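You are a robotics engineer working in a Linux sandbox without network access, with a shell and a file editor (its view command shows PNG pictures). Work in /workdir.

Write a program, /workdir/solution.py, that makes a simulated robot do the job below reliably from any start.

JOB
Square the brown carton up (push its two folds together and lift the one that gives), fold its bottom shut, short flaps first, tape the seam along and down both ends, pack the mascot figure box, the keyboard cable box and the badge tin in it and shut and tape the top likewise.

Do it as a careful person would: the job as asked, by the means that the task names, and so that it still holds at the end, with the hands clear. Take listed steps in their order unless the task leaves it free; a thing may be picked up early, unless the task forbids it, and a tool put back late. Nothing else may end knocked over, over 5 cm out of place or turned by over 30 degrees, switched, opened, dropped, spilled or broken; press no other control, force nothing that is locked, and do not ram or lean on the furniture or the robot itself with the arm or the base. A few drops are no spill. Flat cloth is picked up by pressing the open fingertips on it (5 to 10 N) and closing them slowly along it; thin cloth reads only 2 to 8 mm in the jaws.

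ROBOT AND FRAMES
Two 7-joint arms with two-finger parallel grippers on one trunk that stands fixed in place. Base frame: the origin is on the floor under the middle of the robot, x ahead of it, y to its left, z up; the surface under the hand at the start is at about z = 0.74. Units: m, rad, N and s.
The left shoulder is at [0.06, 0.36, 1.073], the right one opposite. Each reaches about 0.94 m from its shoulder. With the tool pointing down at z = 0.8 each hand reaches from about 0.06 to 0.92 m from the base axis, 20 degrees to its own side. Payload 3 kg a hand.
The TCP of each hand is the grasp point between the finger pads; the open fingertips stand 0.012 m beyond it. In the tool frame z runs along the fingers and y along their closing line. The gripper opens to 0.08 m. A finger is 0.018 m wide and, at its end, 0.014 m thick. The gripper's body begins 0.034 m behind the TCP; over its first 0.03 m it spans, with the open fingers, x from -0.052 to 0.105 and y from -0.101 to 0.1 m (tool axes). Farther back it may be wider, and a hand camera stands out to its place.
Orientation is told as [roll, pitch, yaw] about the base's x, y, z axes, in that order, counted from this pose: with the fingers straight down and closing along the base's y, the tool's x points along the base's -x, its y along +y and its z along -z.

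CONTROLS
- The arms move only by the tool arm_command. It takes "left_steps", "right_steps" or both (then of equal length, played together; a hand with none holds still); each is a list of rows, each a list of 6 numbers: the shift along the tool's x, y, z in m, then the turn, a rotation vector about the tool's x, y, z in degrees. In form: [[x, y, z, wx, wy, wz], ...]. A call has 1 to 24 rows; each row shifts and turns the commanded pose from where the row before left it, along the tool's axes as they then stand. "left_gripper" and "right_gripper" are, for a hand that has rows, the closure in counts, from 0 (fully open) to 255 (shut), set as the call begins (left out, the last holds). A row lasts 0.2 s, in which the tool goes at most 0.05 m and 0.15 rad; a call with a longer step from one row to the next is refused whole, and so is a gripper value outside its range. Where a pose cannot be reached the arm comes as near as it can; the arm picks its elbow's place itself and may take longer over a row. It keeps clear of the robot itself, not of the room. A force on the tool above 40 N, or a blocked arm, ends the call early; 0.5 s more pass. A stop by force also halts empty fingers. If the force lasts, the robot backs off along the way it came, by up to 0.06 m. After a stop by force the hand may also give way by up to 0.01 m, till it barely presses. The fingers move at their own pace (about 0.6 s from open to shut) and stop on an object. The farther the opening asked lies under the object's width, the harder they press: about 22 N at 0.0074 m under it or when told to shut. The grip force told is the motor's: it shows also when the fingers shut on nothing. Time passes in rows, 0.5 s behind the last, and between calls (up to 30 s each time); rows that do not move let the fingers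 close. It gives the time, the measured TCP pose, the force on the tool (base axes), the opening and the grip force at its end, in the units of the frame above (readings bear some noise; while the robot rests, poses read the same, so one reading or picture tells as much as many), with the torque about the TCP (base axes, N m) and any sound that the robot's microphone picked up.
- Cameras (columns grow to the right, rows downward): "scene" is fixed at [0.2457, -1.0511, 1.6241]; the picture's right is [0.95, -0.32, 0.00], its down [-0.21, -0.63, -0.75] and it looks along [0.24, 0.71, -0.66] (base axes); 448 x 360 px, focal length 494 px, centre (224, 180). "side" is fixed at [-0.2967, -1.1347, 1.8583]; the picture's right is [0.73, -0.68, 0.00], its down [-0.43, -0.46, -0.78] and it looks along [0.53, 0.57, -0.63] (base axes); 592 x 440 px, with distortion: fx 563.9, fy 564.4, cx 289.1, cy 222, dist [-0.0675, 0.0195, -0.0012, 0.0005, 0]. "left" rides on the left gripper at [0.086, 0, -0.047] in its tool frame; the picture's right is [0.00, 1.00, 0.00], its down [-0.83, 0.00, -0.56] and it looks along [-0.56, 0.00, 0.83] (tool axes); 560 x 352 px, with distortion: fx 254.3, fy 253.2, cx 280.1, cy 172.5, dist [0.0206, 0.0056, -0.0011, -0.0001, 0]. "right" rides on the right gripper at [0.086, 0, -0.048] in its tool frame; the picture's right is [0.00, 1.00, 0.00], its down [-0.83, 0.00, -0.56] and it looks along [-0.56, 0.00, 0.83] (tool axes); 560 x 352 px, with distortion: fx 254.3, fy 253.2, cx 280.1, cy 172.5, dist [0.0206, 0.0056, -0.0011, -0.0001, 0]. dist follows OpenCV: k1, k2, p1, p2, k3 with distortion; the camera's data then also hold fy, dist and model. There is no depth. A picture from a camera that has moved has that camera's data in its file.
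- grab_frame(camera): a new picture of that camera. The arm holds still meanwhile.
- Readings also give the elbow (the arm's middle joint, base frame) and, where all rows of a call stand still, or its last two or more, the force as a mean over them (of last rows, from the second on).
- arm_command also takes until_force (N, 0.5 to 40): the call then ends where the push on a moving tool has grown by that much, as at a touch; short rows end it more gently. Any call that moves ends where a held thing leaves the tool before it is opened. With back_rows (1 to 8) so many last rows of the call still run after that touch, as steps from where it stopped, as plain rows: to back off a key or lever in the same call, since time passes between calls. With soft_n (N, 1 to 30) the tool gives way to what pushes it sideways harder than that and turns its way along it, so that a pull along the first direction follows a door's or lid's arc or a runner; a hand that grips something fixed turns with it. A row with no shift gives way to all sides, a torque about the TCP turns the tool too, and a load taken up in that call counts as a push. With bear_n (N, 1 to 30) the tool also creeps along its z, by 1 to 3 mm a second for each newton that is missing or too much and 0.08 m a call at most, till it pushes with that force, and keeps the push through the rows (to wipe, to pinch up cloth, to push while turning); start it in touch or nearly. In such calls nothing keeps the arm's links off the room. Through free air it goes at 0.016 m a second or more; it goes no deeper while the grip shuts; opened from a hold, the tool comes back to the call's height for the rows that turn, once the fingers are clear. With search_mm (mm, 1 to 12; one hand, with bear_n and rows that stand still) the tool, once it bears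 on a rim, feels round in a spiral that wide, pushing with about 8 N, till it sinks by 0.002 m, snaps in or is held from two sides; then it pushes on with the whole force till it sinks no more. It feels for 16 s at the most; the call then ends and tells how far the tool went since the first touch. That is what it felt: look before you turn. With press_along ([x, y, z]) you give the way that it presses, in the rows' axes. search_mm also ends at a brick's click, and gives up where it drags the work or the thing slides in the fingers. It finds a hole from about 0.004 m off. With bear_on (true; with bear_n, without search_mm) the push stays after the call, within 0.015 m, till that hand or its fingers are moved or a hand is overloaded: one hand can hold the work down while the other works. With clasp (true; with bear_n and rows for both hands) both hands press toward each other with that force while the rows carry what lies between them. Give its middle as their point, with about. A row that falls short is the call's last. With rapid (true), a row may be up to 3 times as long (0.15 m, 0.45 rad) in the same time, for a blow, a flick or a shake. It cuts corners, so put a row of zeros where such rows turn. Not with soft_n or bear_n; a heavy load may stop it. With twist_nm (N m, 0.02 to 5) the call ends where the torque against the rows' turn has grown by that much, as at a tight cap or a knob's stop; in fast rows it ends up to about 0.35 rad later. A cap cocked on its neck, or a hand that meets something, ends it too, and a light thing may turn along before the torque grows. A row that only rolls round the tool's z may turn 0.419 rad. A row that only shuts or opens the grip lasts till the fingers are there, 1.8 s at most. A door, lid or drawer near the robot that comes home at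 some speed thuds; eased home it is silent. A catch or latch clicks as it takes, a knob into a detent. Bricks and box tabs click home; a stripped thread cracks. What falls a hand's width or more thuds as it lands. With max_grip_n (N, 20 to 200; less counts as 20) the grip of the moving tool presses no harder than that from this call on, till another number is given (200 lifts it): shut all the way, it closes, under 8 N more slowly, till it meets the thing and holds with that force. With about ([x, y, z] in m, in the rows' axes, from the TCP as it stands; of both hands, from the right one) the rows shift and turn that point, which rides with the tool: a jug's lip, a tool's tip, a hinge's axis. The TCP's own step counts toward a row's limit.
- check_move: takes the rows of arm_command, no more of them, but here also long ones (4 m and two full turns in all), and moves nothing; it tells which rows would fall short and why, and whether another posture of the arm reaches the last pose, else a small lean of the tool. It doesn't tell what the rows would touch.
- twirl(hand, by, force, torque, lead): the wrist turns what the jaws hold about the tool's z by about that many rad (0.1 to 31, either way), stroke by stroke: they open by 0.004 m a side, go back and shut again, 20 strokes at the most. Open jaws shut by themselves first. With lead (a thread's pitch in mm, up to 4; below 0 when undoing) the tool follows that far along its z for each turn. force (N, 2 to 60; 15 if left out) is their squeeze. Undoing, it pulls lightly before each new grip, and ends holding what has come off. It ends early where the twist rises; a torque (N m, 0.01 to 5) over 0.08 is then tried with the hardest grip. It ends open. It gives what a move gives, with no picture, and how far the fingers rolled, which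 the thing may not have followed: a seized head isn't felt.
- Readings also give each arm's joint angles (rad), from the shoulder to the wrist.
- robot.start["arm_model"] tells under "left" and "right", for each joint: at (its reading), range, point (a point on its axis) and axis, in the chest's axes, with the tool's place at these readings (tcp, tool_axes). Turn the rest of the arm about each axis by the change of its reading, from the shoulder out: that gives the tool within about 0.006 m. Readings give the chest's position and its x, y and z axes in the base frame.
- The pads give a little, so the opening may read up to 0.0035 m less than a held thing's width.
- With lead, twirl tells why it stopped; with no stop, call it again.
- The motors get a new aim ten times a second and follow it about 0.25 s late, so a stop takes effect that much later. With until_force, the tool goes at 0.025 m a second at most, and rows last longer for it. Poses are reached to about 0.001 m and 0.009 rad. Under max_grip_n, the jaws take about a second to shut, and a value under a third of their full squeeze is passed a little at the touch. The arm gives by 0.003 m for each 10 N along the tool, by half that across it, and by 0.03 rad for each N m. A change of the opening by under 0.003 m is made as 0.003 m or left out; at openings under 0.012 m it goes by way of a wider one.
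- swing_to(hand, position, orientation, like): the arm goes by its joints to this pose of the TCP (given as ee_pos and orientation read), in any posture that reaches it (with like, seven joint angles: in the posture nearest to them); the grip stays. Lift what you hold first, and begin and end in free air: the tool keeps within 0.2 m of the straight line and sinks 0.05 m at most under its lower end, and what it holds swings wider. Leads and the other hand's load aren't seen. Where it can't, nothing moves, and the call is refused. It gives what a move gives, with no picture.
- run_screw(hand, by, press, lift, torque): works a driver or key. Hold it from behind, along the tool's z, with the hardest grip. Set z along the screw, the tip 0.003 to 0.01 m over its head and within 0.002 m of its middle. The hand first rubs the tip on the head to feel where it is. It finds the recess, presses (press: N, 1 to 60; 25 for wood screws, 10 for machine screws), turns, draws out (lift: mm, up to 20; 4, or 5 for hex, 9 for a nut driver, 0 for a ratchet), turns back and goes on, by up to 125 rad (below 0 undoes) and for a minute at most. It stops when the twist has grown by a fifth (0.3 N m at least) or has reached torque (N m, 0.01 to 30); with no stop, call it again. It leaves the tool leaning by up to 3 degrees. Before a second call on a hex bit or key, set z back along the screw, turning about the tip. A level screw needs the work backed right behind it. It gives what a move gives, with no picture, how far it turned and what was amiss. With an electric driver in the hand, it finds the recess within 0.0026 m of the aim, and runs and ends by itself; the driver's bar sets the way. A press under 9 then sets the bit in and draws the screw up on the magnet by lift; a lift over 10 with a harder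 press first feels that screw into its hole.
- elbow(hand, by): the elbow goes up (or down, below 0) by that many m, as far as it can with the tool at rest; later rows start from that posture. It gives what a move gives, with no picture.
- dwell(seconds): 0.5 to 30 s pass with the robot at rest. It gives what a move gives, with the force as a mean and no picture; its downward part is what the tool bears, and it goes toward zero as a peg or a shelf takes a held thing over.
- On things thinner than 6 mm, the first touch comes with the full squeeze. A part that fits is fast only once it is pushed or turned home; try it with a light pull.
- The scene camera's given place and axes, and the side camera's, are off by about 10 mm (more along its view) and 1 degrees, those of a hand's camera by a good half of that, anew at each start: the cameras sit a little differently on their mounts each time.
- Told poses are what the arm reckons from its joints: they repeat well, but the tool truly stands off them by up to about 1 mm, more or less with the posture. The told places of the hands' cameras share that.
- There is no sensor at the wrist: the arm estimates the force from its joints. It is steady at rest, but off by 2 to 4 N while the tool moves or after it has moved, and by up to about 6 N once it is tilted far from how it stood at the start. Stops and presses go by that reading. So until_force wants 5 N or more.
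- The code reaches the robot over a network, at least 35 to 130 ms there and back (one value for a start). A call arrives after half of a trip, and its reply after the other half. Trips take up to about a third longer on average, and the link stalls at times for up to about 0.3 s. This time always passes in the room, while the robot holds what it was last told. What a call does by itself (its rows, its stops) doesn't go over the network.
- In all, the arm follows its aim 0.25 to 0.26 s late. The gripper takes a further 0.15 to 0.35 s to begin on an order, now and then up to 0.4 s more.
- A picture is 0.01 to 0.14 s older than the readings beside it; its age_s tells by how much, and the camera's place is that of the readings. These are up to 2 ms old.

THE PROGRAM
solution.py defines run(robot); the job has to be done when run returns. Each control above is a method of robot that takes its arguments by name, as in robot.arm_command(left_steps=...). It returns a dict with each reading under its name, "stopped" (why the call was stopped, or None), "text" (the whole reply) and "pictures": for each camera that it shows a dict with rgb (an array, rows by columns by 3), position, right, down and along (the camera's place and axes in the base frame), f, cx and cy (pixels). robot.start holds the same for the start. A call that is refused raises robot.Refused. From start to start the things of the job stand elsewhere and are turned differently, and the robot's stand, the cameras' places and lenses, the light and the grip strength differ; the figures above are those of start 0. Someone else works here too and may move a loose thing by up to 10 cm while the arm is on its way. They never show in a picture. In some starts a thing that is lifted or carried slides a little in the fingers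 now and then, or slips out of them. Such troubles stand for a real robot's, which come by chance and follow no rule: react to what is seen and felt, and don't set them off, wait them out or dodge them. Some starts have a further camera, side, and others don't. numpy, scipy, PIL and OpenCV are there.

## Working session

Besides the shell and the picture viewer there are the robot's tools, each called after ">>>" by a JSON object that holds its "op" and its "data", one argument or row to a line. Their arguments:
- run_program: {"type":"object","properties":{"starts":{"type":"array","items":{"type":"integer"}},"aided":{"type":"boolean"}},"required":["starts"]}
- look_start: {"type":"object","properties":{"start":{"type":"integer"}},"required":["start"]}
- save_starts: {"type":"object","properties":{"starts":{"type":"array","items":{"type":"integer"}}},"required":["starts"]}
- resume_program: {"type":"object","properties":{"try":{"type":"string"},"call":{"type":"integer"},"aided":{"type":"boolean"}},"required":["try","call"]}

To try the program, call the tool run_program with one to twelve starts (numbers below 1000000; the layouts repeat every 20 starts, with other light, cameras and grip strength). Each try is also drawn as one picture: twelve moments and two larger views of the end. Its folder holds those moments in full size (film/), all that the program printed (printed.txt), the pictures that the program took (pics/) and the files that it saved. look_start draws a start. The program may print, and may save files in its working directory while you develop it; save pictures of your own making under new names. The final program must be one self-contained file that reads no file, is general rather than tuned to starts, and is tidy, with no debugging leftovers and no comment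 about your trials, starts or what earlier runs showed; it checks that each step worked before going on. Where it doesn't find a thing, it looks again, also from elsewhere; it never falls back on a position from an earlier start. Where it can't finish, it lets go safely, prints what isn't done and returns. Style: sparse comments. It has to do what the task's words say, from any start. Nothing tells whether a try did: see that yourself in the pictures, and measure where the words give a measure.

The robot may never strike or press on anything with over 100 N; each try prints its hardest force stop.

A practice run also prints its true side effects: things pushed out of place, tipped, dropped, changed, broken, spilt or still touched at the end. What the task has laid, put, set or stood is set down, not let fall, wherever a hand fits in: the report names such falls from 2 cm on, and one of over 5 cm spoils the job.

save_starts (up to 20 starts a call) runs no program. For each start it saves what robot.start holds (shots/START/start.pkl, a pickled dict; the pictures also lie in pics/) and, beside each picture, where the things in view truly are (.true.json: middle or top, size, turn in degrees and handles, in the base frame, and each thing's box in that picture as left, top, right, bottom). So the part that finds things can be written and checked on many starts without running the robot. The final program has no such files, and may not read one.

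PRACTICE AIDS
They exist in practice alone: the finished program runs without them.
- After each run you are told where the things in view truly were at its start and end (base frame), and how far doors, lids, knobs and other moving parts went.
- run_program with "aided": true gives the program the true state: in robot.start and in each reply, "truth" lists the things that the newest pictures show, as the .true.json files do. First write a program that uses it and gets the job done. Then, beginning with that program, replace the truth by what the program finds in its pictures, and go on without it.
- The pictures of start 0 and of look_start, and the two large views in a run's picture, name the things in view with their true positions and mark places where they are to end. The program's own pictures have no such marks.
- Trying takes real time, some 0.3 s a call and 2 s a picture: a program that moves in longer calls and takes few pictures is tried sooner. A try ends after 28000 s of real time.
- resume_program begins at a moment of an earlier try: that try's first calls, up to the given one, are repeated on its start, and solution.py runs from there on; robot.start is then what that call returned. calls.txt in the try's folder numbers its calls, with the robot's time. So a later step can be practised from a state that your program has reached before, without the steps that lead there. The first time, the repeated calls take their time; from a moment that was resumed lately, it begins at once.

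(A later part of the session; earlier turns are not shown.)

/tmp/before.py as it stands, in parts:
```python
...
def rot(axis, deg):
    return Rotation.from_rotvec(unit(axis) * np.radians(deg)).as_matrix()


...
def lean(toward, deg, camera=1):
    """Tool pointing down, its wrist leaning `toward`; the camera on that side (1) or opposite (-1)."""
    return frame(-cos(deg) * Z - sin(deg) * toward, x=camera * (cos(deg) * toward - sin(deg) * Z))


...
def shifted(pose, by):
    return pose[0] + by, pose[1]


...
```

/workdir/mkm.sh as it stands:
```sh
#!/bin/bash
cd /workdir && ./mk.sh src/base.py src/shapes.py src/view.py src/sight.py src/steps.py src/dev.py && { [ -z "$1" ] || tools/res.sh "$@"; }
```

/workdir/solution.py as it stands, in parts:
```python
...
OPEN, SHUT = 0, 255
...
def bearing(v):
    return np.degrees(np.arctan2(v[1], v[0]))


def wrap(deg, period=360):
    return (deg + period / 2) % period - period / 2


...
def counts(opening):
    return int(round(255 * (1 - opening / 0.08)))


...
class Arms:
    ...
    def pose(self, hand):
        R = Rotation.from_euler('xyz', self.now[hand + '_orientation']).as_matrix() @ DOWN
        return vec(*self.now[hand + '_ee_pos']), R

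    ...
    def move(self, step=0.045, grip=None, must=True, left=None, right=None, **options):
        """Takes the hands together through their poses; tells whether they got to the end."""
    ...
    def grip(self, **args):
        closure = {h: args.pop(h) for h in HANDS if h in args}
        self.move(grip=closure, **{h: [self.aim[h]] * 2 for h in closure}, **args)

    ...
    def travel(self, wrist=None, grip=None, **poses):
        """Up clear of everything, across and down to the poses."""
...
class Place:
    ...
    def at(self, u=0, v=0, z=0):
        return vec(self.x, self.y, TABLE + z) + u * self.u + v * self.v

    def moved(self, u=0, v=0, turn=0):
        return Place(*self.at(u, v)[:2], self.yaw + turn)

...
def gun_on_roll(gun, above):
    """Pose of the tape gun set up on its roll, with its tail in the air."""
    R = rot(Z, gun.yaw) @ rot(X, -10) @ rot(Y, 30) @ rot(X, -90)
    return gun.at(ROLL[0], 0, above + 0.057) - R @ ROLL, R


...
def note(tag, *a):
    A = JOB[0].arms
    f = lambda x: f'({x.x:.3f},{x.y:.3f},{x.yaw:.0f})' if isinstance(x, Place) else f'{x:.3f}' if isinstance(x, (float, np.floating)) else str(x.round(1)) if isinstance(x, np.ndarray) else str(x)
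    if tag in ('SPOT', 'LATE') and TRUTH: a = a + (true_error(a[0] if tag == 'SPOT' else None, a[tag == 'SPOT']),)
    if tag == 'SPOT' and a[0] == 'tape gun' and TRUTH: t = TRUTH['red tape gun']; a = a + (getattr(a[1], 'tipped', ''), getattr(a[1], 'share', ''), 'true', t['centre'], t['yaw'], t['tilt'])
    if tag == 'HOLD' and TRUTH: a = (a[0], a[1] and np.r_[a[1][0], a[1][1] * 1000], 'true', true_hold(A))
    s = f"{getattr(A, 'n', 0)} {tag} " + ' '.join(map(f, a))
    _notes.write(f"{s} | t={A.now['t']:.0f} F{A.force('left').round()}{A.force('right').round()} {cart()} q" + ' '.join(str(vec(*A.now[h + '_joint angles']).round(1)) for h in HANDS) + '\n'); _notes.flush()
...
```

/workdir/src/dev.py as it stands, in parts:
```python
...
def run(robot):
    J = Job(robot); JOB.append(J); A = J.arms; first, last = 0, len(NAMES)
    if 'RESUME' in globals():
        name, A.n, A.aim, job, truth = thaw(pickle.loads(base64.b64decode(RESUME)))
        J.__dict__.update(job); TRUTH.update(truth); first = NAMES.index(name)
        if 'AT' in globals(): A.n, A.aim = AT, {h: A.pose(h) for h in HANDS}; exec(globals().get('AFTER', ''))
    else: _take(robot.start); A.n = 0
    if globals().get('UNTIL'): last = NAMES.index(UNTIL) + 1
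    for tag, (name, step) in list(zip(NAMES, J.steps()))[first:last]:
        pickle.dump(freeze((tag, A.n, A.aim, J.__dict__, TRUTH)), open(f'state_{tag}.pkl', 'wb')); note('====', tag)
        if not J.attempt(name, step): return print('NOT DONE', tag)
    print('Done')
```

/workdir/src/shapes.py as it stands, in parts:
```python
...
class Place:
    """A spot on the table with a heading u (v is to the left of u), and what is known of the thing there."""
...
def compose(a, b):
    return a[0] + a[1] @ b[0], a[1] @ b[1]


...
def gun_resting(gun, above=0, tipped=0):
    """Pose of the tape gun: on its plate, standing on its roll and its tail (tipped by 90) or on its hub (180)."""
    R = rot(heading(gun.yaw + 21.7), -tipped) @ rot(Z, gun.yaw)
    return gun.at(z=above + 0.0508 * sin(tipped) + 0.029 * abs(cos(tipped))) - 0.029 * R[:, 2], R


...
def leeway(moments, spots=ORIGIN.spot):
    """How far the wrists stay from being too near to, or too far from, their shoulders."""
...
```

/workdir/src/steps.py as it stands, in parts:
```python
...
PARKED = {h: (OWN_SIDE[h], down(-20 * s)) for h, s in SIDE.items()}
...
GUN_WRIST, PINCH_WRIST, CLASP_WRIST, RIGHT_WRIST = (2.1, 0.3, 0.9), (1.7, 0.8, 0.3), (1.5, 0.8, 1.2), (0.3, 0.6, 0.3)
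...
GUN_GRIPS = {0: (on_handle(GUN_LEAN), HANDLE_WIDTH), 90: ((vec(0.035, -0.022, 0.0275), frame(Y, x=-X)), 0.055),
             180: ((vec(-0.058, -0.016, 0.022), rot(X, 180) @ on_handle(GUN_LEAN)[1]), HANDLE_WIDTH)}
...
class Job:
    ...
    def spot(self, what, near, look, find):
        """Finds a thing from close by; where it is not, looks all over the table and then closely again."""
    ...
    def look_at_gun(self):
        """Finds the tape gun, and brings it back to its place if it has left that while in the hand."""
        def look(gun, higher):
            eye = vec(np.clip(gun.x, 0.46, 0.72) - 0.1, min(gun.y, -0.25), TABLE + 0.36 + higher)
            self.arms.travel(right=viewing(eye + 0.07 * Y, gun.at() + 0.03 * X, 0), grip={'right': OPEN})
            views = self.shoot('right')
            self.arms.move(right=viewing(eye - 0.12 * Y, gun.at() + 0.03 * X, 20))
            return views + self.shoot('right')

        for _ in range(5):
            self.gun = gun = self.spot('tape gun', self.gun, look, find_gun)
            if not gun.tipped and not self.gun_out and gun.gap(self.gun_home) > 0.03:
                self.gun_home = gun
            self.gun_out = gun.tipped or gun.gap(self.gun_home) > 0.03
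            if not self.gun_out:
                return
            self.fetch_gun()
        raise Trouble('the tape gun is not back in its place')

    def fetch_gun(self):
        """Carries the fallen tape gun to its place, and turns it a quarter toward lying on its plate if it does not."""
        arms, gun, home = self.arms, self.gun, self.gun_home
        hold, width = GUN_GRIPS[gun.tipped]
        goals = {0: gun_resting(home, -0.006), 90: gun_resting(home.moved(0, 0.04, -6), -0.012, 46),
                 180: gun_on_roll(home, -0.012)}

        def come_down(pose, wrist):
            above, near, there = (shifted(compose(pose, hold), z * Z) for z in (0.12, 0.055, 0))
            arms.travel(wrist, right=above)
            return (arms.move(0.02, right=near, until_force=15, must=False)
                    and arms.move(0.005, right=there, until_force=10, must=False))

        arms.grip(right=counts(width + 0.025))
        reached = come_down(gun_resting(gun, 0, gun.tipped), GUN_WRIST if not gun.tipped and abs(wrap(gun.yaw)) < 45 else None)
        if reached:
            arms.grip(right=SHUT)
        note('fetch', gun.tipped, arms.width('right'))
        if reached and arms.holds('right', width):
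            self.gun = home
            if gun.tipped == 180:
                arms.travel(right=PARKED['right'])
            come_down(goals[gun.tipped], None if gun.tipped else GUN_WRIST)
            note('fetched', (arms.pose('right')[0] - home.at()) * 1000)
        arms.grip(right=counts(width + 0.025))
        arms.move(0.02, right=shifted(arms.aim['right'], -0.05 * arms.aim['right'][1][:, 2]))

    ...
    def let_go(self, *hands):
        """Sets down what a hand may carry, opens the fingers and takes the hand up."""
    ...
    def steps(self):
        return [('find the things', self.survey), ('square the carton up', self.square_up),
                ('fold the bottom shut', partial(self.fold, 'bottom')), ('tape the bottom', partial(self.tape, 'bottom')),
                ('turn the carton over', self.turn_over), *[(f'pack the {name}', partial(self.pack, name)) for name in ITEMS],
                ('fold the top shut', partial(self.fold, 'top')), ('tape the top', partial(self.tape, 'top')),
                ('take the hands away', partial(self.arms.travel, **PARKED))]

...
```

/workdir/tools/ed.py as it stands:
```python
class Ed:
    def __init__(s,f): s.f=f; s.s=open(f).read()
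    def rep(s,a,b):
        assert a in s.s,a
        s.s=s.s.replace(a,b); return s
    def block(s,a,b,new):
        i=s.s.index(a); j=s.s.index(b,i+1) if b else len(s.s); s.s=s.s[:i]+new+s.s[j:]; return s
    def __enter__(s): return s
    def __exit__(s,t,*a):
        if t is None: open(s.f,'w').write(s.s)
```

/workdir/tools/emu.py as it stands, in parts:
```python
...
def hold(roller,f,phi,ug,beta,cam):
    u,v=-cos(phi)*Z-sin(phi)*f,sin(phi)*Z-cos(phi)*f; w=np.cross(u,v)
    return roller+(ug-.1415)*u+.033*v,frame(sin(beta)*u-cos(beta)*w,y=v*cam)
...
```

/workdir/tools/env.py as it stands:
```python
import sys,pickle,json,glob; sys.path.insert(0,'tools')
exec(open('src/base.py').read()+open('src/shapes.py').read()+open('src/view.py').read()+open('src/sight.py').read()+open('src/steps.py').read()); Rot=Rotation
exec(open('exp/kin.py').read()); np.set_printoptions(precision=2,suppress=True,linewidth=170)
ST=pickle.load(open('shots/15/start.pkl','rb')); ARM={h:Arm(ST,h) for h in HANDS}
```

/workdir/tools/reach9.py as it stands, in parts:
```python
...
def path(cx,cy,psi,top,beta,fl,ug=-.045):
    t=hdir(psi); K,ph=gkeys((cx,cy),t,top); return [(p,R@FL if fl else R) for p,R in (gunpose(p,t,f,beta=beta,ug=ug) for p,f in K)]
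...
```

View /workdir/runs/086_start117/film.png

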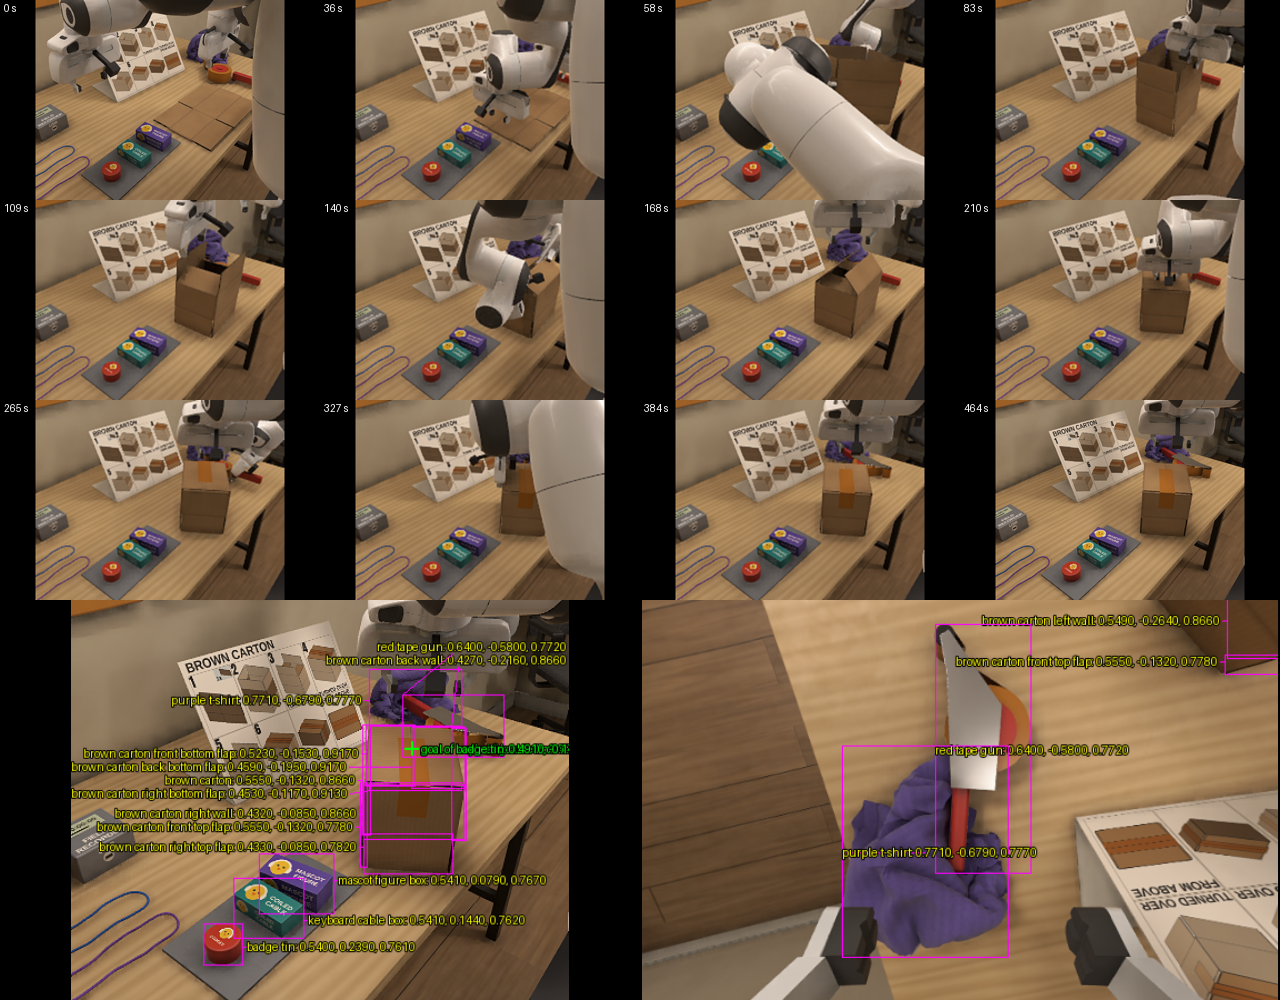

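```bash
cd /workdir; cat exp/drop.py; cat exp/drop2.py; cat > /tmp/t.py <<'P'
exec(open('tools/emu.py').read())
A=ARM['right']; print(A.lo,A.hi)
for tipped in (0,180):
  for x,y in ((.35,-.45),(.5,-.45),(.64,-.58),(.7,-.35),(.45,-.65),(.75,-.5)):
    out=[]
    for yaw in range(-180,180,45):
        g=Place(x,y,yaw); hold=GUN_GRIPS[tipped][0]
        up=(hold[0],rot(X,tipped)@lean(-X,0,-1))
        f=lambda h:[{'right':shifted(compose(gun_resting(g,0,tipped),h),z*Z)} for z in (0,.12,.3)]
        out.append(f'{leeway(f(hold))[0]*100:3.0f}/{leeway(f(up))[0]*100:2.0f}')
    print(tipped,x,y,*out)
P
python3 /tmp/t.py
```

```text
# fault injection: the right hand opens after a random number of free-air rows of carrying the gun
import random, sys
UNTIL = globals().get('UNTIL', 'tapeB'); LEFT = [3]; ROWS = [None]; RND = []; FREE = [False]
_c2, _mv, _mh = Arms.call, Arms.move, Job.measure_hold
def mv(self, step=0.045, *a, **k):
    FREE[0] = step >= 0.02 and sys._getframe(1).f_code.co_name in ('tape_right_end', 'roll', 'lay_strip', 'return_gun') and 'until_force' not in k
    try: return _mv(self, step, *a, **k)
    finally: FREE[0] = False
def dropping(self, name, **args):
    if name == 'arm_command' and 'right_steps' in args and ROWS[0] is not None and FREE[0] and self.holds('right', HANDLE_WIDTH):
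        n = len(args['right_steps'])
        if n >= ROWS[0]:
            args['right_steps'] = args['right_steps'][:max(1, ROWS[0])]; args.pop('left_steps', None); ROWS[0] = None; LEFT[0] -= 1
            _c2(self, name, **args); still = [[0.] * 6]
            _c2(self, name, right_steps=still * 9, right_gripper=counts(.044)); o = dict(_c2(self, name, right_steps=still * 4, right_gripper=255))
            note('DROPPED', self.pose('right')[0] * 1000, self.width('right')); o['stopped'] = 'the held thing left the tool'; return o
        ROWS[0] -= n
    return _c2(self, name, **args)
def mh(self, sag=0):
    if not RND: RND.append(random.Random(int(self.gun.x * 1e7)))
    if sys._getframe(1).f_code.co_name == 'take_gun' and LEFT[0]:
        ROWS[0] = RND[0].choice([RND[0].randint(6, 24), RND[0].randint(24, 38), RND[0].randint(24, 38), RND[0].randint(38, 60)]); note('DROP AT', ROWS[0])
    return _mh(self, sag)
Arms.call, Arms.move, Job.measure_hold = dropping, mv, mh
# fault injection for the things: the left hand opens after a random number of free-air rows
IROWS = [None]; IFREE = [False]; DONE = set()
_c3, _mv3, _pk = Arms.call, Arms.move, Job.pick
def mv3(self, step=0.045, *a, **k):
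    f = sys._getframe(1).f_code.co_name
    IFREE[0] = step >= 0.03 and f in ('pick', 'put_in') and self.now['left_grasp_force'] > 10 and self.width('left') > .02
    FREE[0] = step >= 0.02 and f in ('tape_right_end', 'roll', 'lay_strip', 'return_gun') and 'until_force' not in k
    try: return _mv(self, step, *a, **k)
    finally: IFREE[0] = FREE[0] = False
def dropping3(self, name, **args):
    if name == 'arm_command' and 'left_steps' in args and IROWS[0] is not None and IFREE[0]:
        n = len(args['left_steps'])
        if n >= IROWS[0]:
            k = max(1, IROWS[0]); rows = args['left_steps']; IROWS[0] = None
            if k > 3: _c3(self, name, left_steps=rows[:k - 3])
            _c3(self, name, left_steps=rows[max(k - 3, 0):k], left_gripper=0); o = dict(_c3(self, name, left_steps=[[0.] * 6] * 5, left_gripper=255))
            note('IDROPPED', self.pose('left')[0] * 1000, self.width('left')); o['stopped'] = 'the held thing left the tool'; return o
        IROWS[0] -= n
    return _c3(self, name, **args)
def pk(self, name):
    IROWS[0] = None
    if name not in DONE: DONE.add(name); IROWS[0] = RND[0].randint(4, 20); note('IDROP AT', IROWS[0])
    return _pk(self, name)
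Arms.call, Arms.move, Job.pick = dropping3, mv3, pk
UNTIL = 'foldT'
[-2.86 -1.73 -2.86  0.1  -2.86 -0.58 -3.65] [2.86 1.73 2.86 3.04 2.86 3.12 2.08]
0 0.35 -0.45  11/ 1   5/-2  -5/-5 -13/-6 -13/-5  -4/-2   5/ 1  11/ 2
0 0.5 -0.45  16/16  20/13  10/10   2/ 8   1/ 9   8/12  18/15  16/16
0 0.64 -0.58   0/10   8/13  18/15  18/17  19/15  16/13   6/10  -0/ 9
0 0.7 -0.35  -3/ 7   2/ 9  12/12  21/14  19/14  19/12   9/ 9   0/ 7
0 0.45 -0.65  15/18  18/15   8/12   4/12   8/14  17/17  16/19  12/20
0 0.75 -0.5  -8/ 2  -2/ 4   9/ 7  17/ 9  17/ 8  10/ 6   0/ 3  -7/ 1
180 0.35 -0.45   9/ 2  -1/-2 -12/-6 -16/-8  -8/-6   4/-2  12/ 2  14/ 4
180 0.5 -0.45  18/17  14/13   3/ 9  -2/ 6   4/ 8  16/12  16/16  13/18
180 0.64 -0.58   4/ 9  15/13  18/17  16/18  20/16   8/12  -1/ 8  -2/ 7
180 0.7 -0.35  -2/ 6   8/ 9  19/13  17/16  20/16  12/12   1/ 8  -4/ 6
180 0.45 -0.65  20/19  11/14   3/11   4/10  14/14  16/18  10/20  12/20
180 0.75 -0.5  -6/ 0   5/ 4  16/ 8  20/11  14/ 9   3/ 5  -7/ 1 -11/-1
```

```bash
cd /workdir; python3 - <<'P'
import sys; sys.path.insert(0,'tools')
from ed import Ed
with Ed('src/steps.py') as e:
    e.rep("""        for _ in range(5):
            self.gun = gun = self.spot('tape gun'""","""        for _ in range(8):
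            self.gun = gun = self.spot('tape gun'""")
    e.rep('''        """Carries the fallen tape gun to its place, and turns it a quarter toward lying on its plate if it does not."""
        arms, gun, home = self.arms, self.gun, self.gun_home
        hold, width = GUN_GRIPS[gun.tipped]
        goals = {0: gun_resting(home, -0.006), 90: gun_resting(home.moved(0, 0.04, -6), -0.012, 46),
                 180: gun_on_roll(home, -0.012)}

        def come_down(pose, wrist):
''','''        """Carries the fallen tape gun to its place, and turns it a quarter toward lying on its plate if it does not."""
        arms, gun, home = self.arms, self.gun, self.gun_home
        (hold, width), resting = GUN_GRIPS[gun.tipped], gun_resting(gun, 0, gun.tipped)
        goal = {0: gun_resting(home, -0.006), 90: gun_resting(home.moved(0, 0.04, -6), -0.012, 46),
                180: gun_on_roll(home, -0.012)}[gun.tipped]
        wrist = None if gun.tipped else GUN_WRIST
        # with its handle turned away it is in reach only for an upright hand, which brings it back as it lies
        if gun.tipped != 90 and abs(bearing(resting[1][:, 0])) > 50:
            hold, wrist = (hold[0], rot(X, gun.tipped) @ lean(-X, 0)), None
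            goal = gun_resting(home.moved(turn=-0.24 * gun.tipped), -0.006, gun.tipped)

        def come_down(pose):
''')
    e.rep("""        reached = come_down(gun_resting(gun, 0, gun.tipped), GUN_WRIST if not gun.tipped and abs(wrap(gun.yaw)) < 45 else None)
""","""        reached = come_down(resting)
""")
    e.rep("""            if gun.tipped == 180:
                arms.travel(right=PARKED['right'])
            come_down(goals[gun.tipped], None if gun.tipped else GUN_WRIST)
""","""            if gun.tipped == 180:
                arms.travel(right=PARKED['right'])
            come_down(goal)
""")
P
sed -n '/def fetch_gun/,/def measure_hold/p' src/steps.py; ./mkm.sh 087_start117 tapeB tapeB; cat >> solution.py <<'P'
AT = 227
AFTER = """
J.gun_out = True
def put(s, target):
    A, gun = s.arms, s.gun
    hold, width = GUN_GRIPS[gun.tipped]
    if gun.tipped != 90: hold = (hold[0], rot(X, gun.tipped) @ lean(-X, 0))
    def down_to(pose):
        above, near, there = (shifted(compose(pose, hold), z * Z) for z in (0.12, 0.055, 0))
        A.travel(None, right=above)
        return A.move(0.02, right=near, until_force=15, must=False) and A.move(0.005, right=there, until_force=10, must=False)
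    A.grip(right=counts(width + 0.025)); r = down_to(gun_resting(gun, 0, gun.tipped)); A.grip(right=SHUT)
    note('put', r, A.width('right'))
    r = down_to(gun_resting(target, -0.006, gun.tipped)); note('put at', target, r, (A.pose('right')[0] - target.at()) * 1000)
    A.grip(right=counts(width + 0.025)); A.move(0.02, right=shifted(A.aim['right'], 0.05 * Z)); s.gun = target
_fetch = Job.fetch_gun
PLAN = {180: [Place(.45, -.6, -190), Place(.6, -.5, 50)], 90: [Place(.5, -.55, -150), Place(.5, -.55, 30), Place(.55, -.55, 170), Place(.5, -.6, -90), Place(.5, -.6, 100)], 0: []}
def fetch(s):
    away = abs(bearing(gun_resting(s.gun, 0, s.gun.tipped)[1][:, 0])) > 50
    if PLAN[s.gun.tipped] and (s.gun.tipped == 90 or not away):
        put(s, PLAN[s.gun.tipped].pop(0))
    else: _fetch(s)
Job.fetch_gun = fetch
def trial(s, end):
    for _ in range(4):
        try: s.look_at_gun(); break
        except Trouble as t: note('TROUBLE', t); s.let_go('right')
    for target in (Place(.5, -.58, -150), Place(.55, -.5, 175), Place(.42, -.55, 90)):
        try: put(s, target); s.gun_out = True; s.look_at_gun()
        except Trouble as t: note('TROUBLE', t); s.let_go('right')
Job.tape = trial; Job.attempt = lambda s, n, step: step() or 1
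"""
P
```

```text
    def fetch_gun(self):
        """Carries the fallen tape gun to its place, and turns it a quarter toward lying on its plate if it does not."""
        arms, gun, home = self.arms, self.gun, self.gun_home
        (hold, width), resting = GUN_GRIPS[gun.tipped], gun_resting(gun, 0, gun.tipped)
        goal = {0: gun_resting(home, -0.006), 90: gun_resting(home.moved(0, 0.04, -6), -0.012, 46),
                180: gun_on_roll(home, -0.012)}[gun.tipped]
        wrist = None if gun.tipped else GUN_WRIST
        # with its handle turned away it is in reach only for an upright hand, which brings it back as it lies
        if gun.tipped != 90 and abs(bearing(resting[1][:, 0])) > 50:
            hold, wrist = (hold[0], rot(X, gun.tipped) @ lean(-X, 0)), None
            goal = gun_resting(home.moved(turn=-0.24 * gun.tipped), -0.006, gun.tipped)

        def come_down(pose):
            above, near, there = (shifted(compose(pose, hold), z * Z) for z in (0.12, 0.055, 0))
            arms.travel(wrist, right=above)
            return (arms.move(0.02, right=near, until_force=15, must=False)
                    and arms.move(0.005, right=there, until_force=10, must=False))

        arms.grip(right=counts(width + 0.025))
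        reached = come_down(resting)
        if reached:
            arms.grip(right=SHUT)
        note('fetch', gun.tipped, arms.width('right'))
        if reached and arms.holds('right', width):
            self.gun = home
            if gun.tipped == 180:
                arms.travel(right=PARKED['right'])
            come_down(goal)
            note('fetched', (arms.pose('right')[0] - home.at()) * 1000)
        arms.grip(right=counts(width + 0.025))
        arms.move(0.02, right=shifted(arms.aim['right'], -0.05 * arms.aim['right'][1][:, 2]))

    def measure_hold(self, sag=0):
087_start117 call 101
```

>>> {"op": "resume_program", "data": {
  "try": "086_start117",
  "call": 227,
  "aided": true
}}

```text
start 117: the program crashed; ended at 393 s after 11 calls; force stops 0; side effects: none; picture: runs/090_start117/film.png
truly, at the start (base frame, m): brown carton middle [0.491, -0.141, 0.742], turned -92.0 degrees; mascot figure box middle [0.542, 0.049, 0.767], turned -176.0 degrees; brown carton inside top [0.446, -0.139, 0.818], turned -92.0 degrees; keyboard cable box middle [0.541, 0.144, 0.762], turned -179.0 degrees; badge tin middle [0.54, 0.239, 0.761], turned -179.0 degrees; brown carton back wall middle [0.486, -0.291, 0.751], turned to 178.0 degrees (shut 90.0, open 0.0); brown carton left wall middle [0.492, -0.111, 0.748], turned to 2.0 degrees (shut 90.0, open 0.0); brown carton back bottom flap middle [0.397, -0.288, 0.751], turned to 0.0 degrees (shut 90.0, open 0.0); brown carton front bottom flap middle [0.402, -0.138, 0.742], turned to 0.0 degrees (shut 90.0, open 0.0); brown carton left bottom flap middle [0.407, -0.108, 0.748], turned to 0.0 degrees (shut 90.0, open 0.0); brown carton right wall middle [0.485, -0.321, 0.744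], turned to 2.0 degrees (shut 90.0, open 0.0); brown carton back top flap middle [0.575, -0.293, 0.751], turned to 0.0 degrees (shut 90.0, open 0.0); brown carton front top flap middle [0.579, -0.143, 0.742], turned to 0.0 degrees (shut 90.0, open 0.0); brown carton left top flap middle [0.576, -0.113, 0.748], turned to 0.0 degrees (shut 90.0, open 0.0); brown carton right bottom flap middle [0.4, -0.318, 0.744], turned to -0.0 degrees (shut 90.0, open 0.0); brown carton right top flap middle [0.57, -0.323, 0.744], turned to -0.0 degrees (shut 90.0, open 0.0)
truly, at the end (base frame, m): brown carton middle [0.555, -0.132, 0.866], turned 123.0 degrees; mascot figure box middle [0.541, 0.079, 0.767], turned -171.0 degrees; brown carton inside top [0.491, -0.174, 0.911], turned 123.0 degrees; keyboard cable box middle [0.541, 0.144, 0.762], turned -179.0 degrees; badge tin middle [0.54, 0.239, 0.761], turned -179.0 degrees; brown carton right bottom flap middle [0.453, -0.117, 0.913], turned to 90.0 degrees (shut 90.0, open 0.0); brown carton front bottom flap middle [0.523, -0.153, 0.917], turned to 90.3 degrees (shut 90.0, open 0.0); brown carton back bottom flap middle [0.459, -0.195, 0.917], turned to 90.3 degrees (shut 90.0, open 0.0); brown carton right wall middle [0.432, -0.085, 0.866], turned to 89.9 degrees (shut 90.0, open 0.0); brown carton left bottom flap middle [0.528, -0.232, 0.913], turned to 90.0 degrees (shut 90.0, open 0.0); brown carton back wall middle [0.427, -0.216, 0.866], turned to 90.1 degrees (shut 90.0, open 0.0); brown carton right top flap middle [0.433, -0.085, 0.782], turned to -0.0 degrees (shut 90.0, open 0.0); brown carton left wall middle [0.549, -0.264, 0.866], turned to 89.9 degrees (shut 90.0, open 0.0); red tape gun middle [0.64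, -0.58, 0.772], turned 162.0 degrees; brown carton front top flap middle [0.555, -0.132, 0.778], turned to 0.2 degrees (shut 90.0, open 0.0); brown carton back top flap middle [0.427, -0.216, 0.778], turned to 0.2 degrees (shut 90.0, open 0.0)
truly, parts that move: brown carton back wall turns from 90 (shut) to 0 (open) degrees: 178 at the start, 45 to 178 on the way, 90.1 at the end; brown carton left wall turns from 90 (shut) to 0 (open) degrees: 2 at the start, 2 to 135 on the way, 89.9 at the end; brown carton back bottom flap turns from 90 (shut) to 0 (open) degrees: 0 at the start, 0 to 90.3 on the way, 90.3 at the end; brown carton front bottom flap turns from 90 (shut) to 0 (open) degrees: 0 at the start, -2.1 to 90.3 on the way, 90.3 at the end; brown carton left bottom flap turns from 90 (shut) to 0 (open) degrees: 0 at the start, 0 to 118.4 on the way, 90 at the end; brown carton right wall turns from 90 (shut) to 0 (open) degrees: 2 at the start, 2 to 135 on the way, 89.9 at the end; brown carton back top flap turns from 90 (shut) to 0 (open) degrees: 0 at the start, -0.7 to 1.6 on the way, 0.2 at the end; brown carton front top flap turns from 90 (shut) to 0 (open) degrees: 0 at the start, 0 to 1.3 on the way, 0.2 at the end
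Traceback (most recent call last):
  File "solution.py", line 1813, in run
    if not J.attempt(name, step): return print('NOT DONE', tag)
           ~~~~~~~~~^^^^^^^^^^^^
  File "<string>", line 30, in <lambda>
  File "<string>", line 25, in trial
  File "solution.py", line 1358, in look_at_gun
    self.fetch_gun()
    ~~~~~~~~~~~~~~^^
  File "<string>", line 19, in fetch
NameError: name 'PLAN' is not defined
```

```bash
cd /workdir; sed -i "s/exec(globals().get('AFTER', ''))/globals().update(J=J, A=A); exec(globals().get('AFTER', ''), globals())/" src/dev.py solution.py; sed -n '/^AT = /,$p' solution.py > exp/fetchtest.py; grep -v share runs/090_start117/notes.txt | cut -c1-150
```

```text
227 ==== tapeB | t=378 F[ 2. -1.  2.][4. 0. 0.] C[0.407, -0.193, 0.866] -85.0 90 backB=45 backT=0 backW=92 frontB=45 frontT=1 leftB=88 leftT=0 leftW=8
232 SPOT tape gun (0.638,-0.579,119) err 2,-0,0.7 180 0.745 true [0.64, -0.58, 0.772] 162.000 176 | t=384 F[2. 0. 2.][2. 0. 0.] C[0.555, -0.132, 0.866
238 SPOT tape gun (0.640,-0.580,119) err 0,-0,0.6 180 0.758 true [0.64, -0.58, 0.772] 162.000 176 | t=393 F[1. 1. 1.][ 2.  0. -1.] C[0.555, -0.132, 0.
```

>>> {"op": "resume_program", "data": {
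  "try": "086_start117",
  "call": 227,
  "aided": true
}}

```text
start 117: the program ran to its end; ended at 1342 s after 468 calls; force stops 0; side effects: none; picture: runs/091_start117/film.png
truly, at the start (base frame, m): brown carton middle [0.491, -0.141, 0.742], turned -92.0 degrees; mascot figure box middle [0.542, 0.049, 0.767], turned -176.0 degrees; brown carton inside top [0.446, -0.139, 0.818], turned -92.0 degrees; keyboard cable box middle [0.541, 0.144, 0.762], turned -179.0 degrees; badge tin middle [0.54, 0.239, 0.761], turned -179.0 degrees; brown carton back wall middle [0.486, -0.291, 0.751], turned to 178.0 degrees (shut 90.0, open 0.0); brown carton left wall middle [0.492, -0.111, 0.748], turned to 2.0 degrees (shut 90.0, open 0.0); brown carton back bottom flap middle [0.397, -0.288, 0.751], turned to 0.0 degrees (shut 90.0, open 0.0); brown carton front bottom flap middle [0.402, -0.138, 0.742], turned to 0.0 degrees (shut 90.0, open 0.0); brown carton left bottom flap middle [0.407, -0.108, 0.748], turned to 0.0 degrees (shut 90.0, open 0.0); brown carton right wall middle [0.485, -0.321, 0.744], turned to 2.0 degrees (shut 90.0, open 0.0); brown carton back top flap middle [0.575, -0.293, 0.751], turned to 0.0 degrees (shut 90.0, open 0.0); brown carton front top flap middle [0.579, -0.143, 0.742], turned to 0.0 degrees (shut 90.0, open 0.0); brown carton left top flap middle [0.576, -0.113, 0.748], turned to 0.0 degrees (shut 90.0, open 0.0); brown carton right bottom flap middle [0.4, -0.318, 0.744], turned to -0.0 degrees (shut 90.0, open 0.0); brown carton right top flap middle [0.57, -0.323, 0.744], turned to -0.0 degrees (shut 90.0, open 0.0)
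truly, at the end (base frame, m): brown carton middle [0.555, -0.132, 0.866], turned 123.0 degrees; mascot figure box middle [0.541, 0.079, 0.767], turned -171.0 degrees; brown carton inside top [0.491, -0.174, 0.911], turned 123.0 degrees; keyboard cable box middle [0.541, 0.144, 0.762], turned -179.0 degrees; badge tin middle [0.54, 0.239, 0.761], turned -179.0 degrees; brown carton right bottom flap middle [0.453, -0.117, 0.913], turned to 90.0 degrees (shut 90.0, open 0.0); brown carton front bottom flap middle [0.523, -0.153, 0.917], turned to 90.3 degrees (shut 90.0, open 0.0); brown carton back bottom flap middle [0.459, -0.195, 0.917], turned to 90.3 degrees (shut 90.0, open 0.0); brown carton right wall middle [0.432, -0.085, 0.866], turned to 89.9 degrees (shut 90.0, open 0.0); brown carton left bottom flap middle [0.528, -0.232, 0.913], turned to 90.0 degrees (shut 90.0, open 0.0); brown carton back wall middle [0.427, -0.216, 0.866], turned to 90.1 degrees (shut 90.0, open 0.0); brown carton right top flap middle [0.433, -0.085, 0.782], turned to -0.0 degrees (shut 90.0, open 0.0); brown carton left wall middle [0.549, -0.264, 0.866], turned to 89.9 degrees (shut 90.0, open 0.0); red tape gun middle [0.554, -0.496, 0.769], turned 1.0 degrees; brown carton front top flap middle [0.555, -0.132, 0.778], turned to 0.2 degrees (shut 90.0, open 0.0); brown carton back top flap middle [0.427, -0.216, 0.778], turned to 0.2 degrees (shut 90.0, open 0.0)
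truly, parts that move: brown carton back wall turns from 90 (shut) to 0 (open) degrees: 178 at the start, 90.1 to 178 on the way, 90.1 at the end; brown carton left wall turns from 90 (shut) to 0 (open) degrees: 2 at the start, 2 to 89.9 on the way, 89.9 at the end; brown carton back bottom flap turns from 90 (shut) to 0 (open) degrees: 0 at the start, 0 to 90.3 on the way, 90.3 at the end; brown carton front bottom flap turns from 90 (shut) to 0 (open) degrees: 0 at the start, 0 to 90.3 on the way, 90.3 at the end; brown carton left bottom flap turns from 90 (shut) to 0 (open) degrees: 0 at the start, 0 to 90 on the way, 90 at the end; brown carton right wall turns from 90 (shut) to 0 (open) degrees: 2 at the start, 2 to 89.9 on the way, 89.9 at the end; brown carton back top flap turns from 90 (shut) to 0 (open) degrees: 0 at the start, 0 to 0.2 on the way, 0.2 at the end; brown carton front top flap turns from 90 (shut) to 0 (open) degrees: 0 at the start, 0 to 0.2 on the way, 0.2 at the end
Done
```

```bash
cd /workdir; grep -v share runs/091_start117/notes.txt | sed -e 's/ | t=.* q\[[^]]*\]/ q/' -e 's/  */ /g' -e 's/\[ /[/g' | cut -c1-165
```

```text
227 ==== tapeB q [-0.1 -0.1 -0.2 2.3 1.5 0.9 -1.6]
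232 SPOT tape gun (0.638,-0.579,119) err 2,-0,0.9 180 0.740 true [0.64, -0.58, 0.772] 162.000 176 q [-0.6 0.1 0.1 2.1 -0. 1.3 -0.9]
238 SPOT tape gun (0.640,-0.579,119) err 0,-1,0.7 180 0.761 true [0.64, -0.58, 0.772] 162.000 176 q [-0.2 0.4 -0.4 1.5 0.1 1.5 -1. ]
245 fetch 180 0.022 q [-0.7 0.9 0.4 1.6 -0.4 0.7 -3. ]
252 fetched [-58. 14.9 31.9] q [-0.3 0.4 -0. 2.5 -0. 0.2 -0.3]
260 SPOT tape gun (0.554,-0.496,-41) err 1,2,0.3 180 0.758 true [0.553, -0.498, 0.767] 2.000 176 q [-0.6 0.1 0.1 2.1 -0. 1.3 -0.9]
267 put True 0.022 q [-0.3 0.4 -0. 2.5 0. 0.2 -0.3]
272 put at (0.450,-0.600,-190) False [57.7 18.5 37. ] q [-2.5 -0.9 2.1 2.3 1.3 0.8 1.3]
280 SPOT tape gun (0.450,-0.600,171) err -1,1,1.3 180 0.766 true [0.449, -0.6, 0.767] -147.000 176 q [-0.4 -0. -0.2 2.1 -0.1 1.3 -1.1]
287 fetch 180 0.022 q [-2.4 -0.9 2.1 2.3 1.3 0.8 1.3]
294 fetched [-57.5 14.6 38.2] q [-0.3 0.4 -0. 2.5 -0. 0.2 -0.3]
302 SPOT tape gun (0.558,-0.497,-41) err 1,1,1.1 180 0.771 true [0.557, -0.498, 0.767] 1.000 176 q [-0.6 0. 0.1 2.1 -0. 1.3 -0.9]
309 put True 0.022 q [-0.3 0.4 0. 2.5 -0. 0.2 -0.3]
314 put at (0.600,-0.500,50) False [-12.1 -59.1 37.4] q [-0.4 0.6 0. 2.2 -0. 0.4 -2. ]
322 SPOT tape gun (0.598,-0.500,49) err 0,3,-0.2 180 0.830 true [0.601, -0.5, 0.767] 93.000 176 q [-0.4 0.2 -0. 1.9 -0. 1.3 -0.8]
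329 fetch 180 0.022 q [-0.4 0.6 0. 2.2 -0. 0.4 -2. ]
336 fetched [-57.5 14.7 37.1] q [-0.3 0.4 -0. 2.5 -0. 0.2 -0.3]
344 SPOT tape gun (0.556,-0.497,-41) err 1,1,1.0 180 0.761 true [0.555, -0.498, 0.767] 1.000 176 q [-0.6 0.1 0.1 2.1 -0. 1.3 -0.9]
351 fetch 180 0.022 q [2.4 -0.5 -2.7 2.7 0. -0.4 -3.6]
352 STOP stopped in row 3 (right hand): the held thing left the tool; the commanded pose is now the measured one [] q [1.5 -0.2 -1.9 2.8 -0.5 -0.1 -3.1]
359 fetched [-32.2 4.2 114.9] q [-1.5 0.7 0.9 2.3 0.8 0.9 -3.6]
367 SPOT tape gun (0.528,-0.467,-45) err -1,1,-0.3 180 0.777 true [0.529, -0.468, 0.767] -1.000 176 q [-0.7 0.1 0.2 2.1 -0. 1.3 -0.8]
374 fetch 180 0.022 q [2.4 -0.5 -2.6 2.8 0.2 -0.6 -3.7]
375 STOP stopped in row 3 (right hand): the held thing left the tool; the commanded pose is now the measured one [] q [1.6 -0.1 -2. 2.9 -0.5 -0.2 -3. ]
382 fetched [-32.5 4.5 114.8] q [-1.5 0.7 0.9 2.3 0.8 0.9 -3.6]
390 SPOT tape gun (0.479,-0.439,-52) err -1,-0,2.5 180 0.750 true [0.48, -0.439, 0.767] -11.000 176 q [-0.6 0.1 0.2 2.1 -0. 1.3 -0.8]
396 SPOT tape gun (0.480,-0.438,-54) err -1,1,0.2 180 0.771 true [0.48, -0.439, 0.767] -11.000 176 q [-0.1 -0.2 -0.3 2.3 -0.1 1.3 -0.7]
403 fetch 180 0.022 q [1.6 -0.7 -2.1 2.7 -2.4 0.5 -1.3]
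410 fetched [-32.3 3.9 128.2] q [-1.5 0.7 0.9 2.3 0.8 1. -3.6]
412 TROUBLE the tape gun is not back in its place q [-1.6 0.6 0.9 2.3 0.8 1.1 -3.6]
420 SPOT tape gun (0.468,-0.535,2) err 1,-0,-0.6 90 0.857 true [0.467, -0.535, 0.789] 24.000 90 q [-0.7 0.1 0.2 2.1 -0. 1.3 -0.8]
426 SPOT tape gun (0.467,-0.535,2) err -0,-0,-0.6 90 0.854 true [0.467, -0.535, 0.789] 24.000 90 q [-0.3 -0.1 -0.3 2.2 -0.1 1.3 -0.9]
433 put True 0.054 q [-0.3 0.2 -0. 2.5 1.3 0.3 -2. ]
438 put at (0.500,-0.550,-150) False [-16. -18.4 84.8] q [-2.4 -0.7 2.1 2.4 0.4 0.6 1.7]
446 SPOT tape gun (0.501,-0.554,-149) err 2,2,0.6 90 0.724 true [0.5, -0.551, 0.789] -128.000 90 q [-0.3 -0. -0.3 2.1 -0.1 1.2 -1. ]
453 put True 0.054 q [-2.4 -0.7 2.1 2.4 0.4 0.6 1.6]
458 put at (0.500,-0.550,30) False [17.3 18.8 85.3] q [-0.3 0.3 -0. 2.4 0.9 0.5 -2.1]
466 SPOT tape gun (0.499,-0.550,30) err 0,-0,-0.1 90 0.873 true [0.499, -0.55, 0.789] 52.000 90 q [-0.3 -0. -0.2 2.1 -0.1 1.2 -1. ]
473 put True 0.054 q [-0.3 0.3 -0.1 2.4 0.9 0.5 -2.1]
478 put at (0.550,-0.550,170) False [-24.1 -3.6 85.5] q [-0.8 0.5 0.4 2.1 -0.5 1. -3.3]
486 SPOT tape gun (0.549,-0.553,170) err 2,3,0.9 90 0.682 true [0.55, -0.55, 0.789] -169.000 90 q [-0.8 0.1 0.3 2. -0.1 1.3 -0.9]
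493 put True 0.054 q [-0.6 0.5 0.3 2.1 -0.4 1. -3.4]
498 put at (0.500,-0.600,-90) False [9.1 -23.1 85.3] q [-0.5 0.4 -0.1 2.4 -1.1 0.2 1.7]
506 SPOT tape gun (0.500,-0.598,-91) err 1,-0,-1.8 90 0.813 true [0.5, -0.597, 0.789] -68.000 90 q [-0.7 0.1 0.1 2. -0.1 1.3 -1. ]
513 put True 0.054 q [-0.5 0.3 -0.1 2.4 -1.1 0.2 1.7]
518 put at (0.500,-0.600,100) False [-11. 21.8 85.7] q [-0.5 0.4 0. 2.2 0.2 0.9 -2.8]
526 SPOT tape gun (0.499,-0.599,100) err 1,1,-0.1 90 0.813 true [0.5, -0.6, 0.789] 122.000 90 q [-0.7 0.1 0.1 2. -0.1 1.3 -1. ]
533 fetch 90 0.054 q [-0.5 0.4 -0. 2.2 0.2 0.9 -2.8]
535 STOP stopped (right hand): the held thing left the tool; the commanded pose is now the measured one [] q [-0.5 0. -0. 2. 0.2 1.5 -2.2]
535 HEARD thud q [-0.5 0. -0. 2. 0.2 1.5 -2.2]
535 TROUBLE stopped (right hand): the held thing left the tool; the commanded pose is now the measured one q [-0.5 0. -0. 2. 0.2 1.5 -2.2]
542 SPOT tape gun (0.490,-0.712,60) err 22,2,-2.5 90 0.529 true [0.489, -0.734, 0.781] 84.000 90 q [-0.4 0.1 0. 2.1 -0. 1.3 -0.9]
548 SPOT tape gun (0.490,-0.722,54) err 12,2,-8.1 90 0.624 true [0.489, -0.734, 0.781] 84.000 90 q [-0.9 0.3 0.1 1.7 -0.2 1.4 -1.2]
555 fetch 90 0.057 q [-0.9 0.5 0.2 2.1 0.3 0.8 -2.3]
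560 fetched [30.9 23.6 74.6] q [-0.8 0.6 0.3 2.1 0.8 0.9 -1.2]
568 SPOT tape gun (0.544,-0.509,4) err 0,-2,0.2 0 0.916 true [0.544, -0.507, 0.769] 4.000 0 q [-0.6 0.1 0.2 2.1 -0. 1.3 -0.9]
575 put True 0.022 q [-0.4 0.4 -0. 2.4 0. 0.3 -0.4]
576 STOP stopped in row 6 (right hand): the held thing left the tool; the commanded pose is now the measured one [] q [-0.3 -0.1 -0. 2.4 -0. 0.9 -0.4]
581 put at (0.500,-0.580,-150) True [25.3 32.9 30.5] q [-2.5 -0.8 2.2 2.3 1.1 0.7 1.5]
589 SPOT tape gun (0.406,-0.656,-19) err 2,-1,-0.8 0 0.884 true [0.405, -0.655, 0.769] -18.000 0 q [-0.6 0. -0. 2.1 -0.1 1.3 -1. ]
595 SPOT tape gun (0.406,-0.657,-19) err 1,-2,-0.8 0 0.900 true [0.405, -0.655, 0.769] -18.000 0 q [-1. 0.1 0.2 1.9 -0.2 1.4 -1.1]
602 fetch 0 0.022 q [-1.1 0.4 0.3 2.4 2.4 0.1 0.3]
607 fetched [-37.5 -17.2 36.3] q [-2.3 -0.8 2.2 2.4 2.1 0.6 1.3]
615 SPOT tape gun (0.555,-0.498,1) err 0,-1,-0.3 0 0.916 true [0.555, -0.497, 0.769] 1.000 0 q [-0.6 0.1 0.2 2. -0. 1.3 -0.8]
622 put True 0.022 q [-0.3 0.4 -0. 2.4 0. 0.3 -0.3]
627 put at (0.550,-0.500,175) False [39.2 12.8 36.9] q [-0.1 0.5 -0.1 2.2 0.2 0.4 -3.4]
635 SPOT tape gun (0.547,-0.500,175) err 2,-1,-0.2 0 0.905 true [0.549, -0.501, 0.769] 175.000 0 q [-0.6 0. 0.1 2.1 -0. 1.3 -0.9]
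642 fetch 0 0.022 q [-0.4 0.5 0.1 2.2 -0.2 0.4 -3.2]
647 fetched [-38.2 -16.8 36.4] q [-0.3 0.4 0. 2.4 -0. 0.3 -0.3]
655 SPOT tape gun (0.553,-0.498,1) err -0,-2,-0.0 0 0.912 true [0.553, -0.496, 0.769] 1.000 0 q [-0.5 0.1 0.1 2.1 -0. 1.3 -0.9]
662 put True 0.022 q [-0.3 0.4 0. 2.4 -0. 0.3 -0.3]
667 put at (0.420,-0.550,90) False [16.5 -38.1 36.9] q [-0.5 0.4 -0. 2.6 0.1 0.2 -2.2]
675 SPOT tape gun (0.420,-0.548,90) err 1,-2,0.2 0 0.937 true [0.418, -0.549, 0.769] 90.000 0 q [-0.5 -0.1 -0.1 2.2 -0.1 1.3 -1. ]
682 fetch 0 0.022 q [-0.5 0.4 -0. 2.6 0.1 0.2 -2.2]
687 fetched [-37.3 -17.3 36.9] q [-0.3 0.4 0. 2.4 0. 0.3 -0.4]
695 SPOT tape gun (0.554,-0.498,1) err 0,-2,-0.0 0 0.916 true [0.554, -0.496, 0.769] 1.000 0 q [-0.6 0.1 0.1 2. -0. 1.3 -0.9]
```

```bash
cd /workdir; python3 - <<'P'
import sys; sys.path.insert(0,'tools')
from ed import Ed
with Ed('src/steps.py') as e:
    e.rep("""        wrist = None if gun.tipped else GUN_WRIST
""","""        wrist = None if gun.tipped == 90 else GUN_WRIST
""")
    e.rep("""        def come_down(pose):
""","""        def come_down(pose, wrist):
""")
    e.rep("reached = come_down(resting)","reached = come_down(resting, wrist)")
    e.rep("            come_down(goal)\n","            come_down(goal, None if gun.tipped else wrist)\n")
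P
./mkm.sh 087_start117 tapeB tapeB; cat >> solution.py <<'P'
AT = 339
AFTER = """
J.gun_out = True; J.box = Place(.491, -.174, 123, up='bottom', flaps=None); J.state = 'shut'
"""
P
sed -n 110,114p runs/091_start117/calls.txt; grep -n '^33[6-9] \|^34[0-4] ' runs/091_start117/calls.txt
```

```text
087_start117 call 101
110 181.1 s arm_command
111 182.3 s arm_command
112 184.3 s arm_command
113 185.3 s arm_command
114 187.3 s swing_to
336:336 600.5 s arm_command
337:337 601.9 s arm_command
338:338 603.1 s arm_command
339:339 604.9 s arm_command
340:340 606.3 s swing_to
341:341 607.8 s arm_command
342:342 607.9 s grab_frame
343:343 609.5 s arm_command
344:344 609.7 s grab_frame
```

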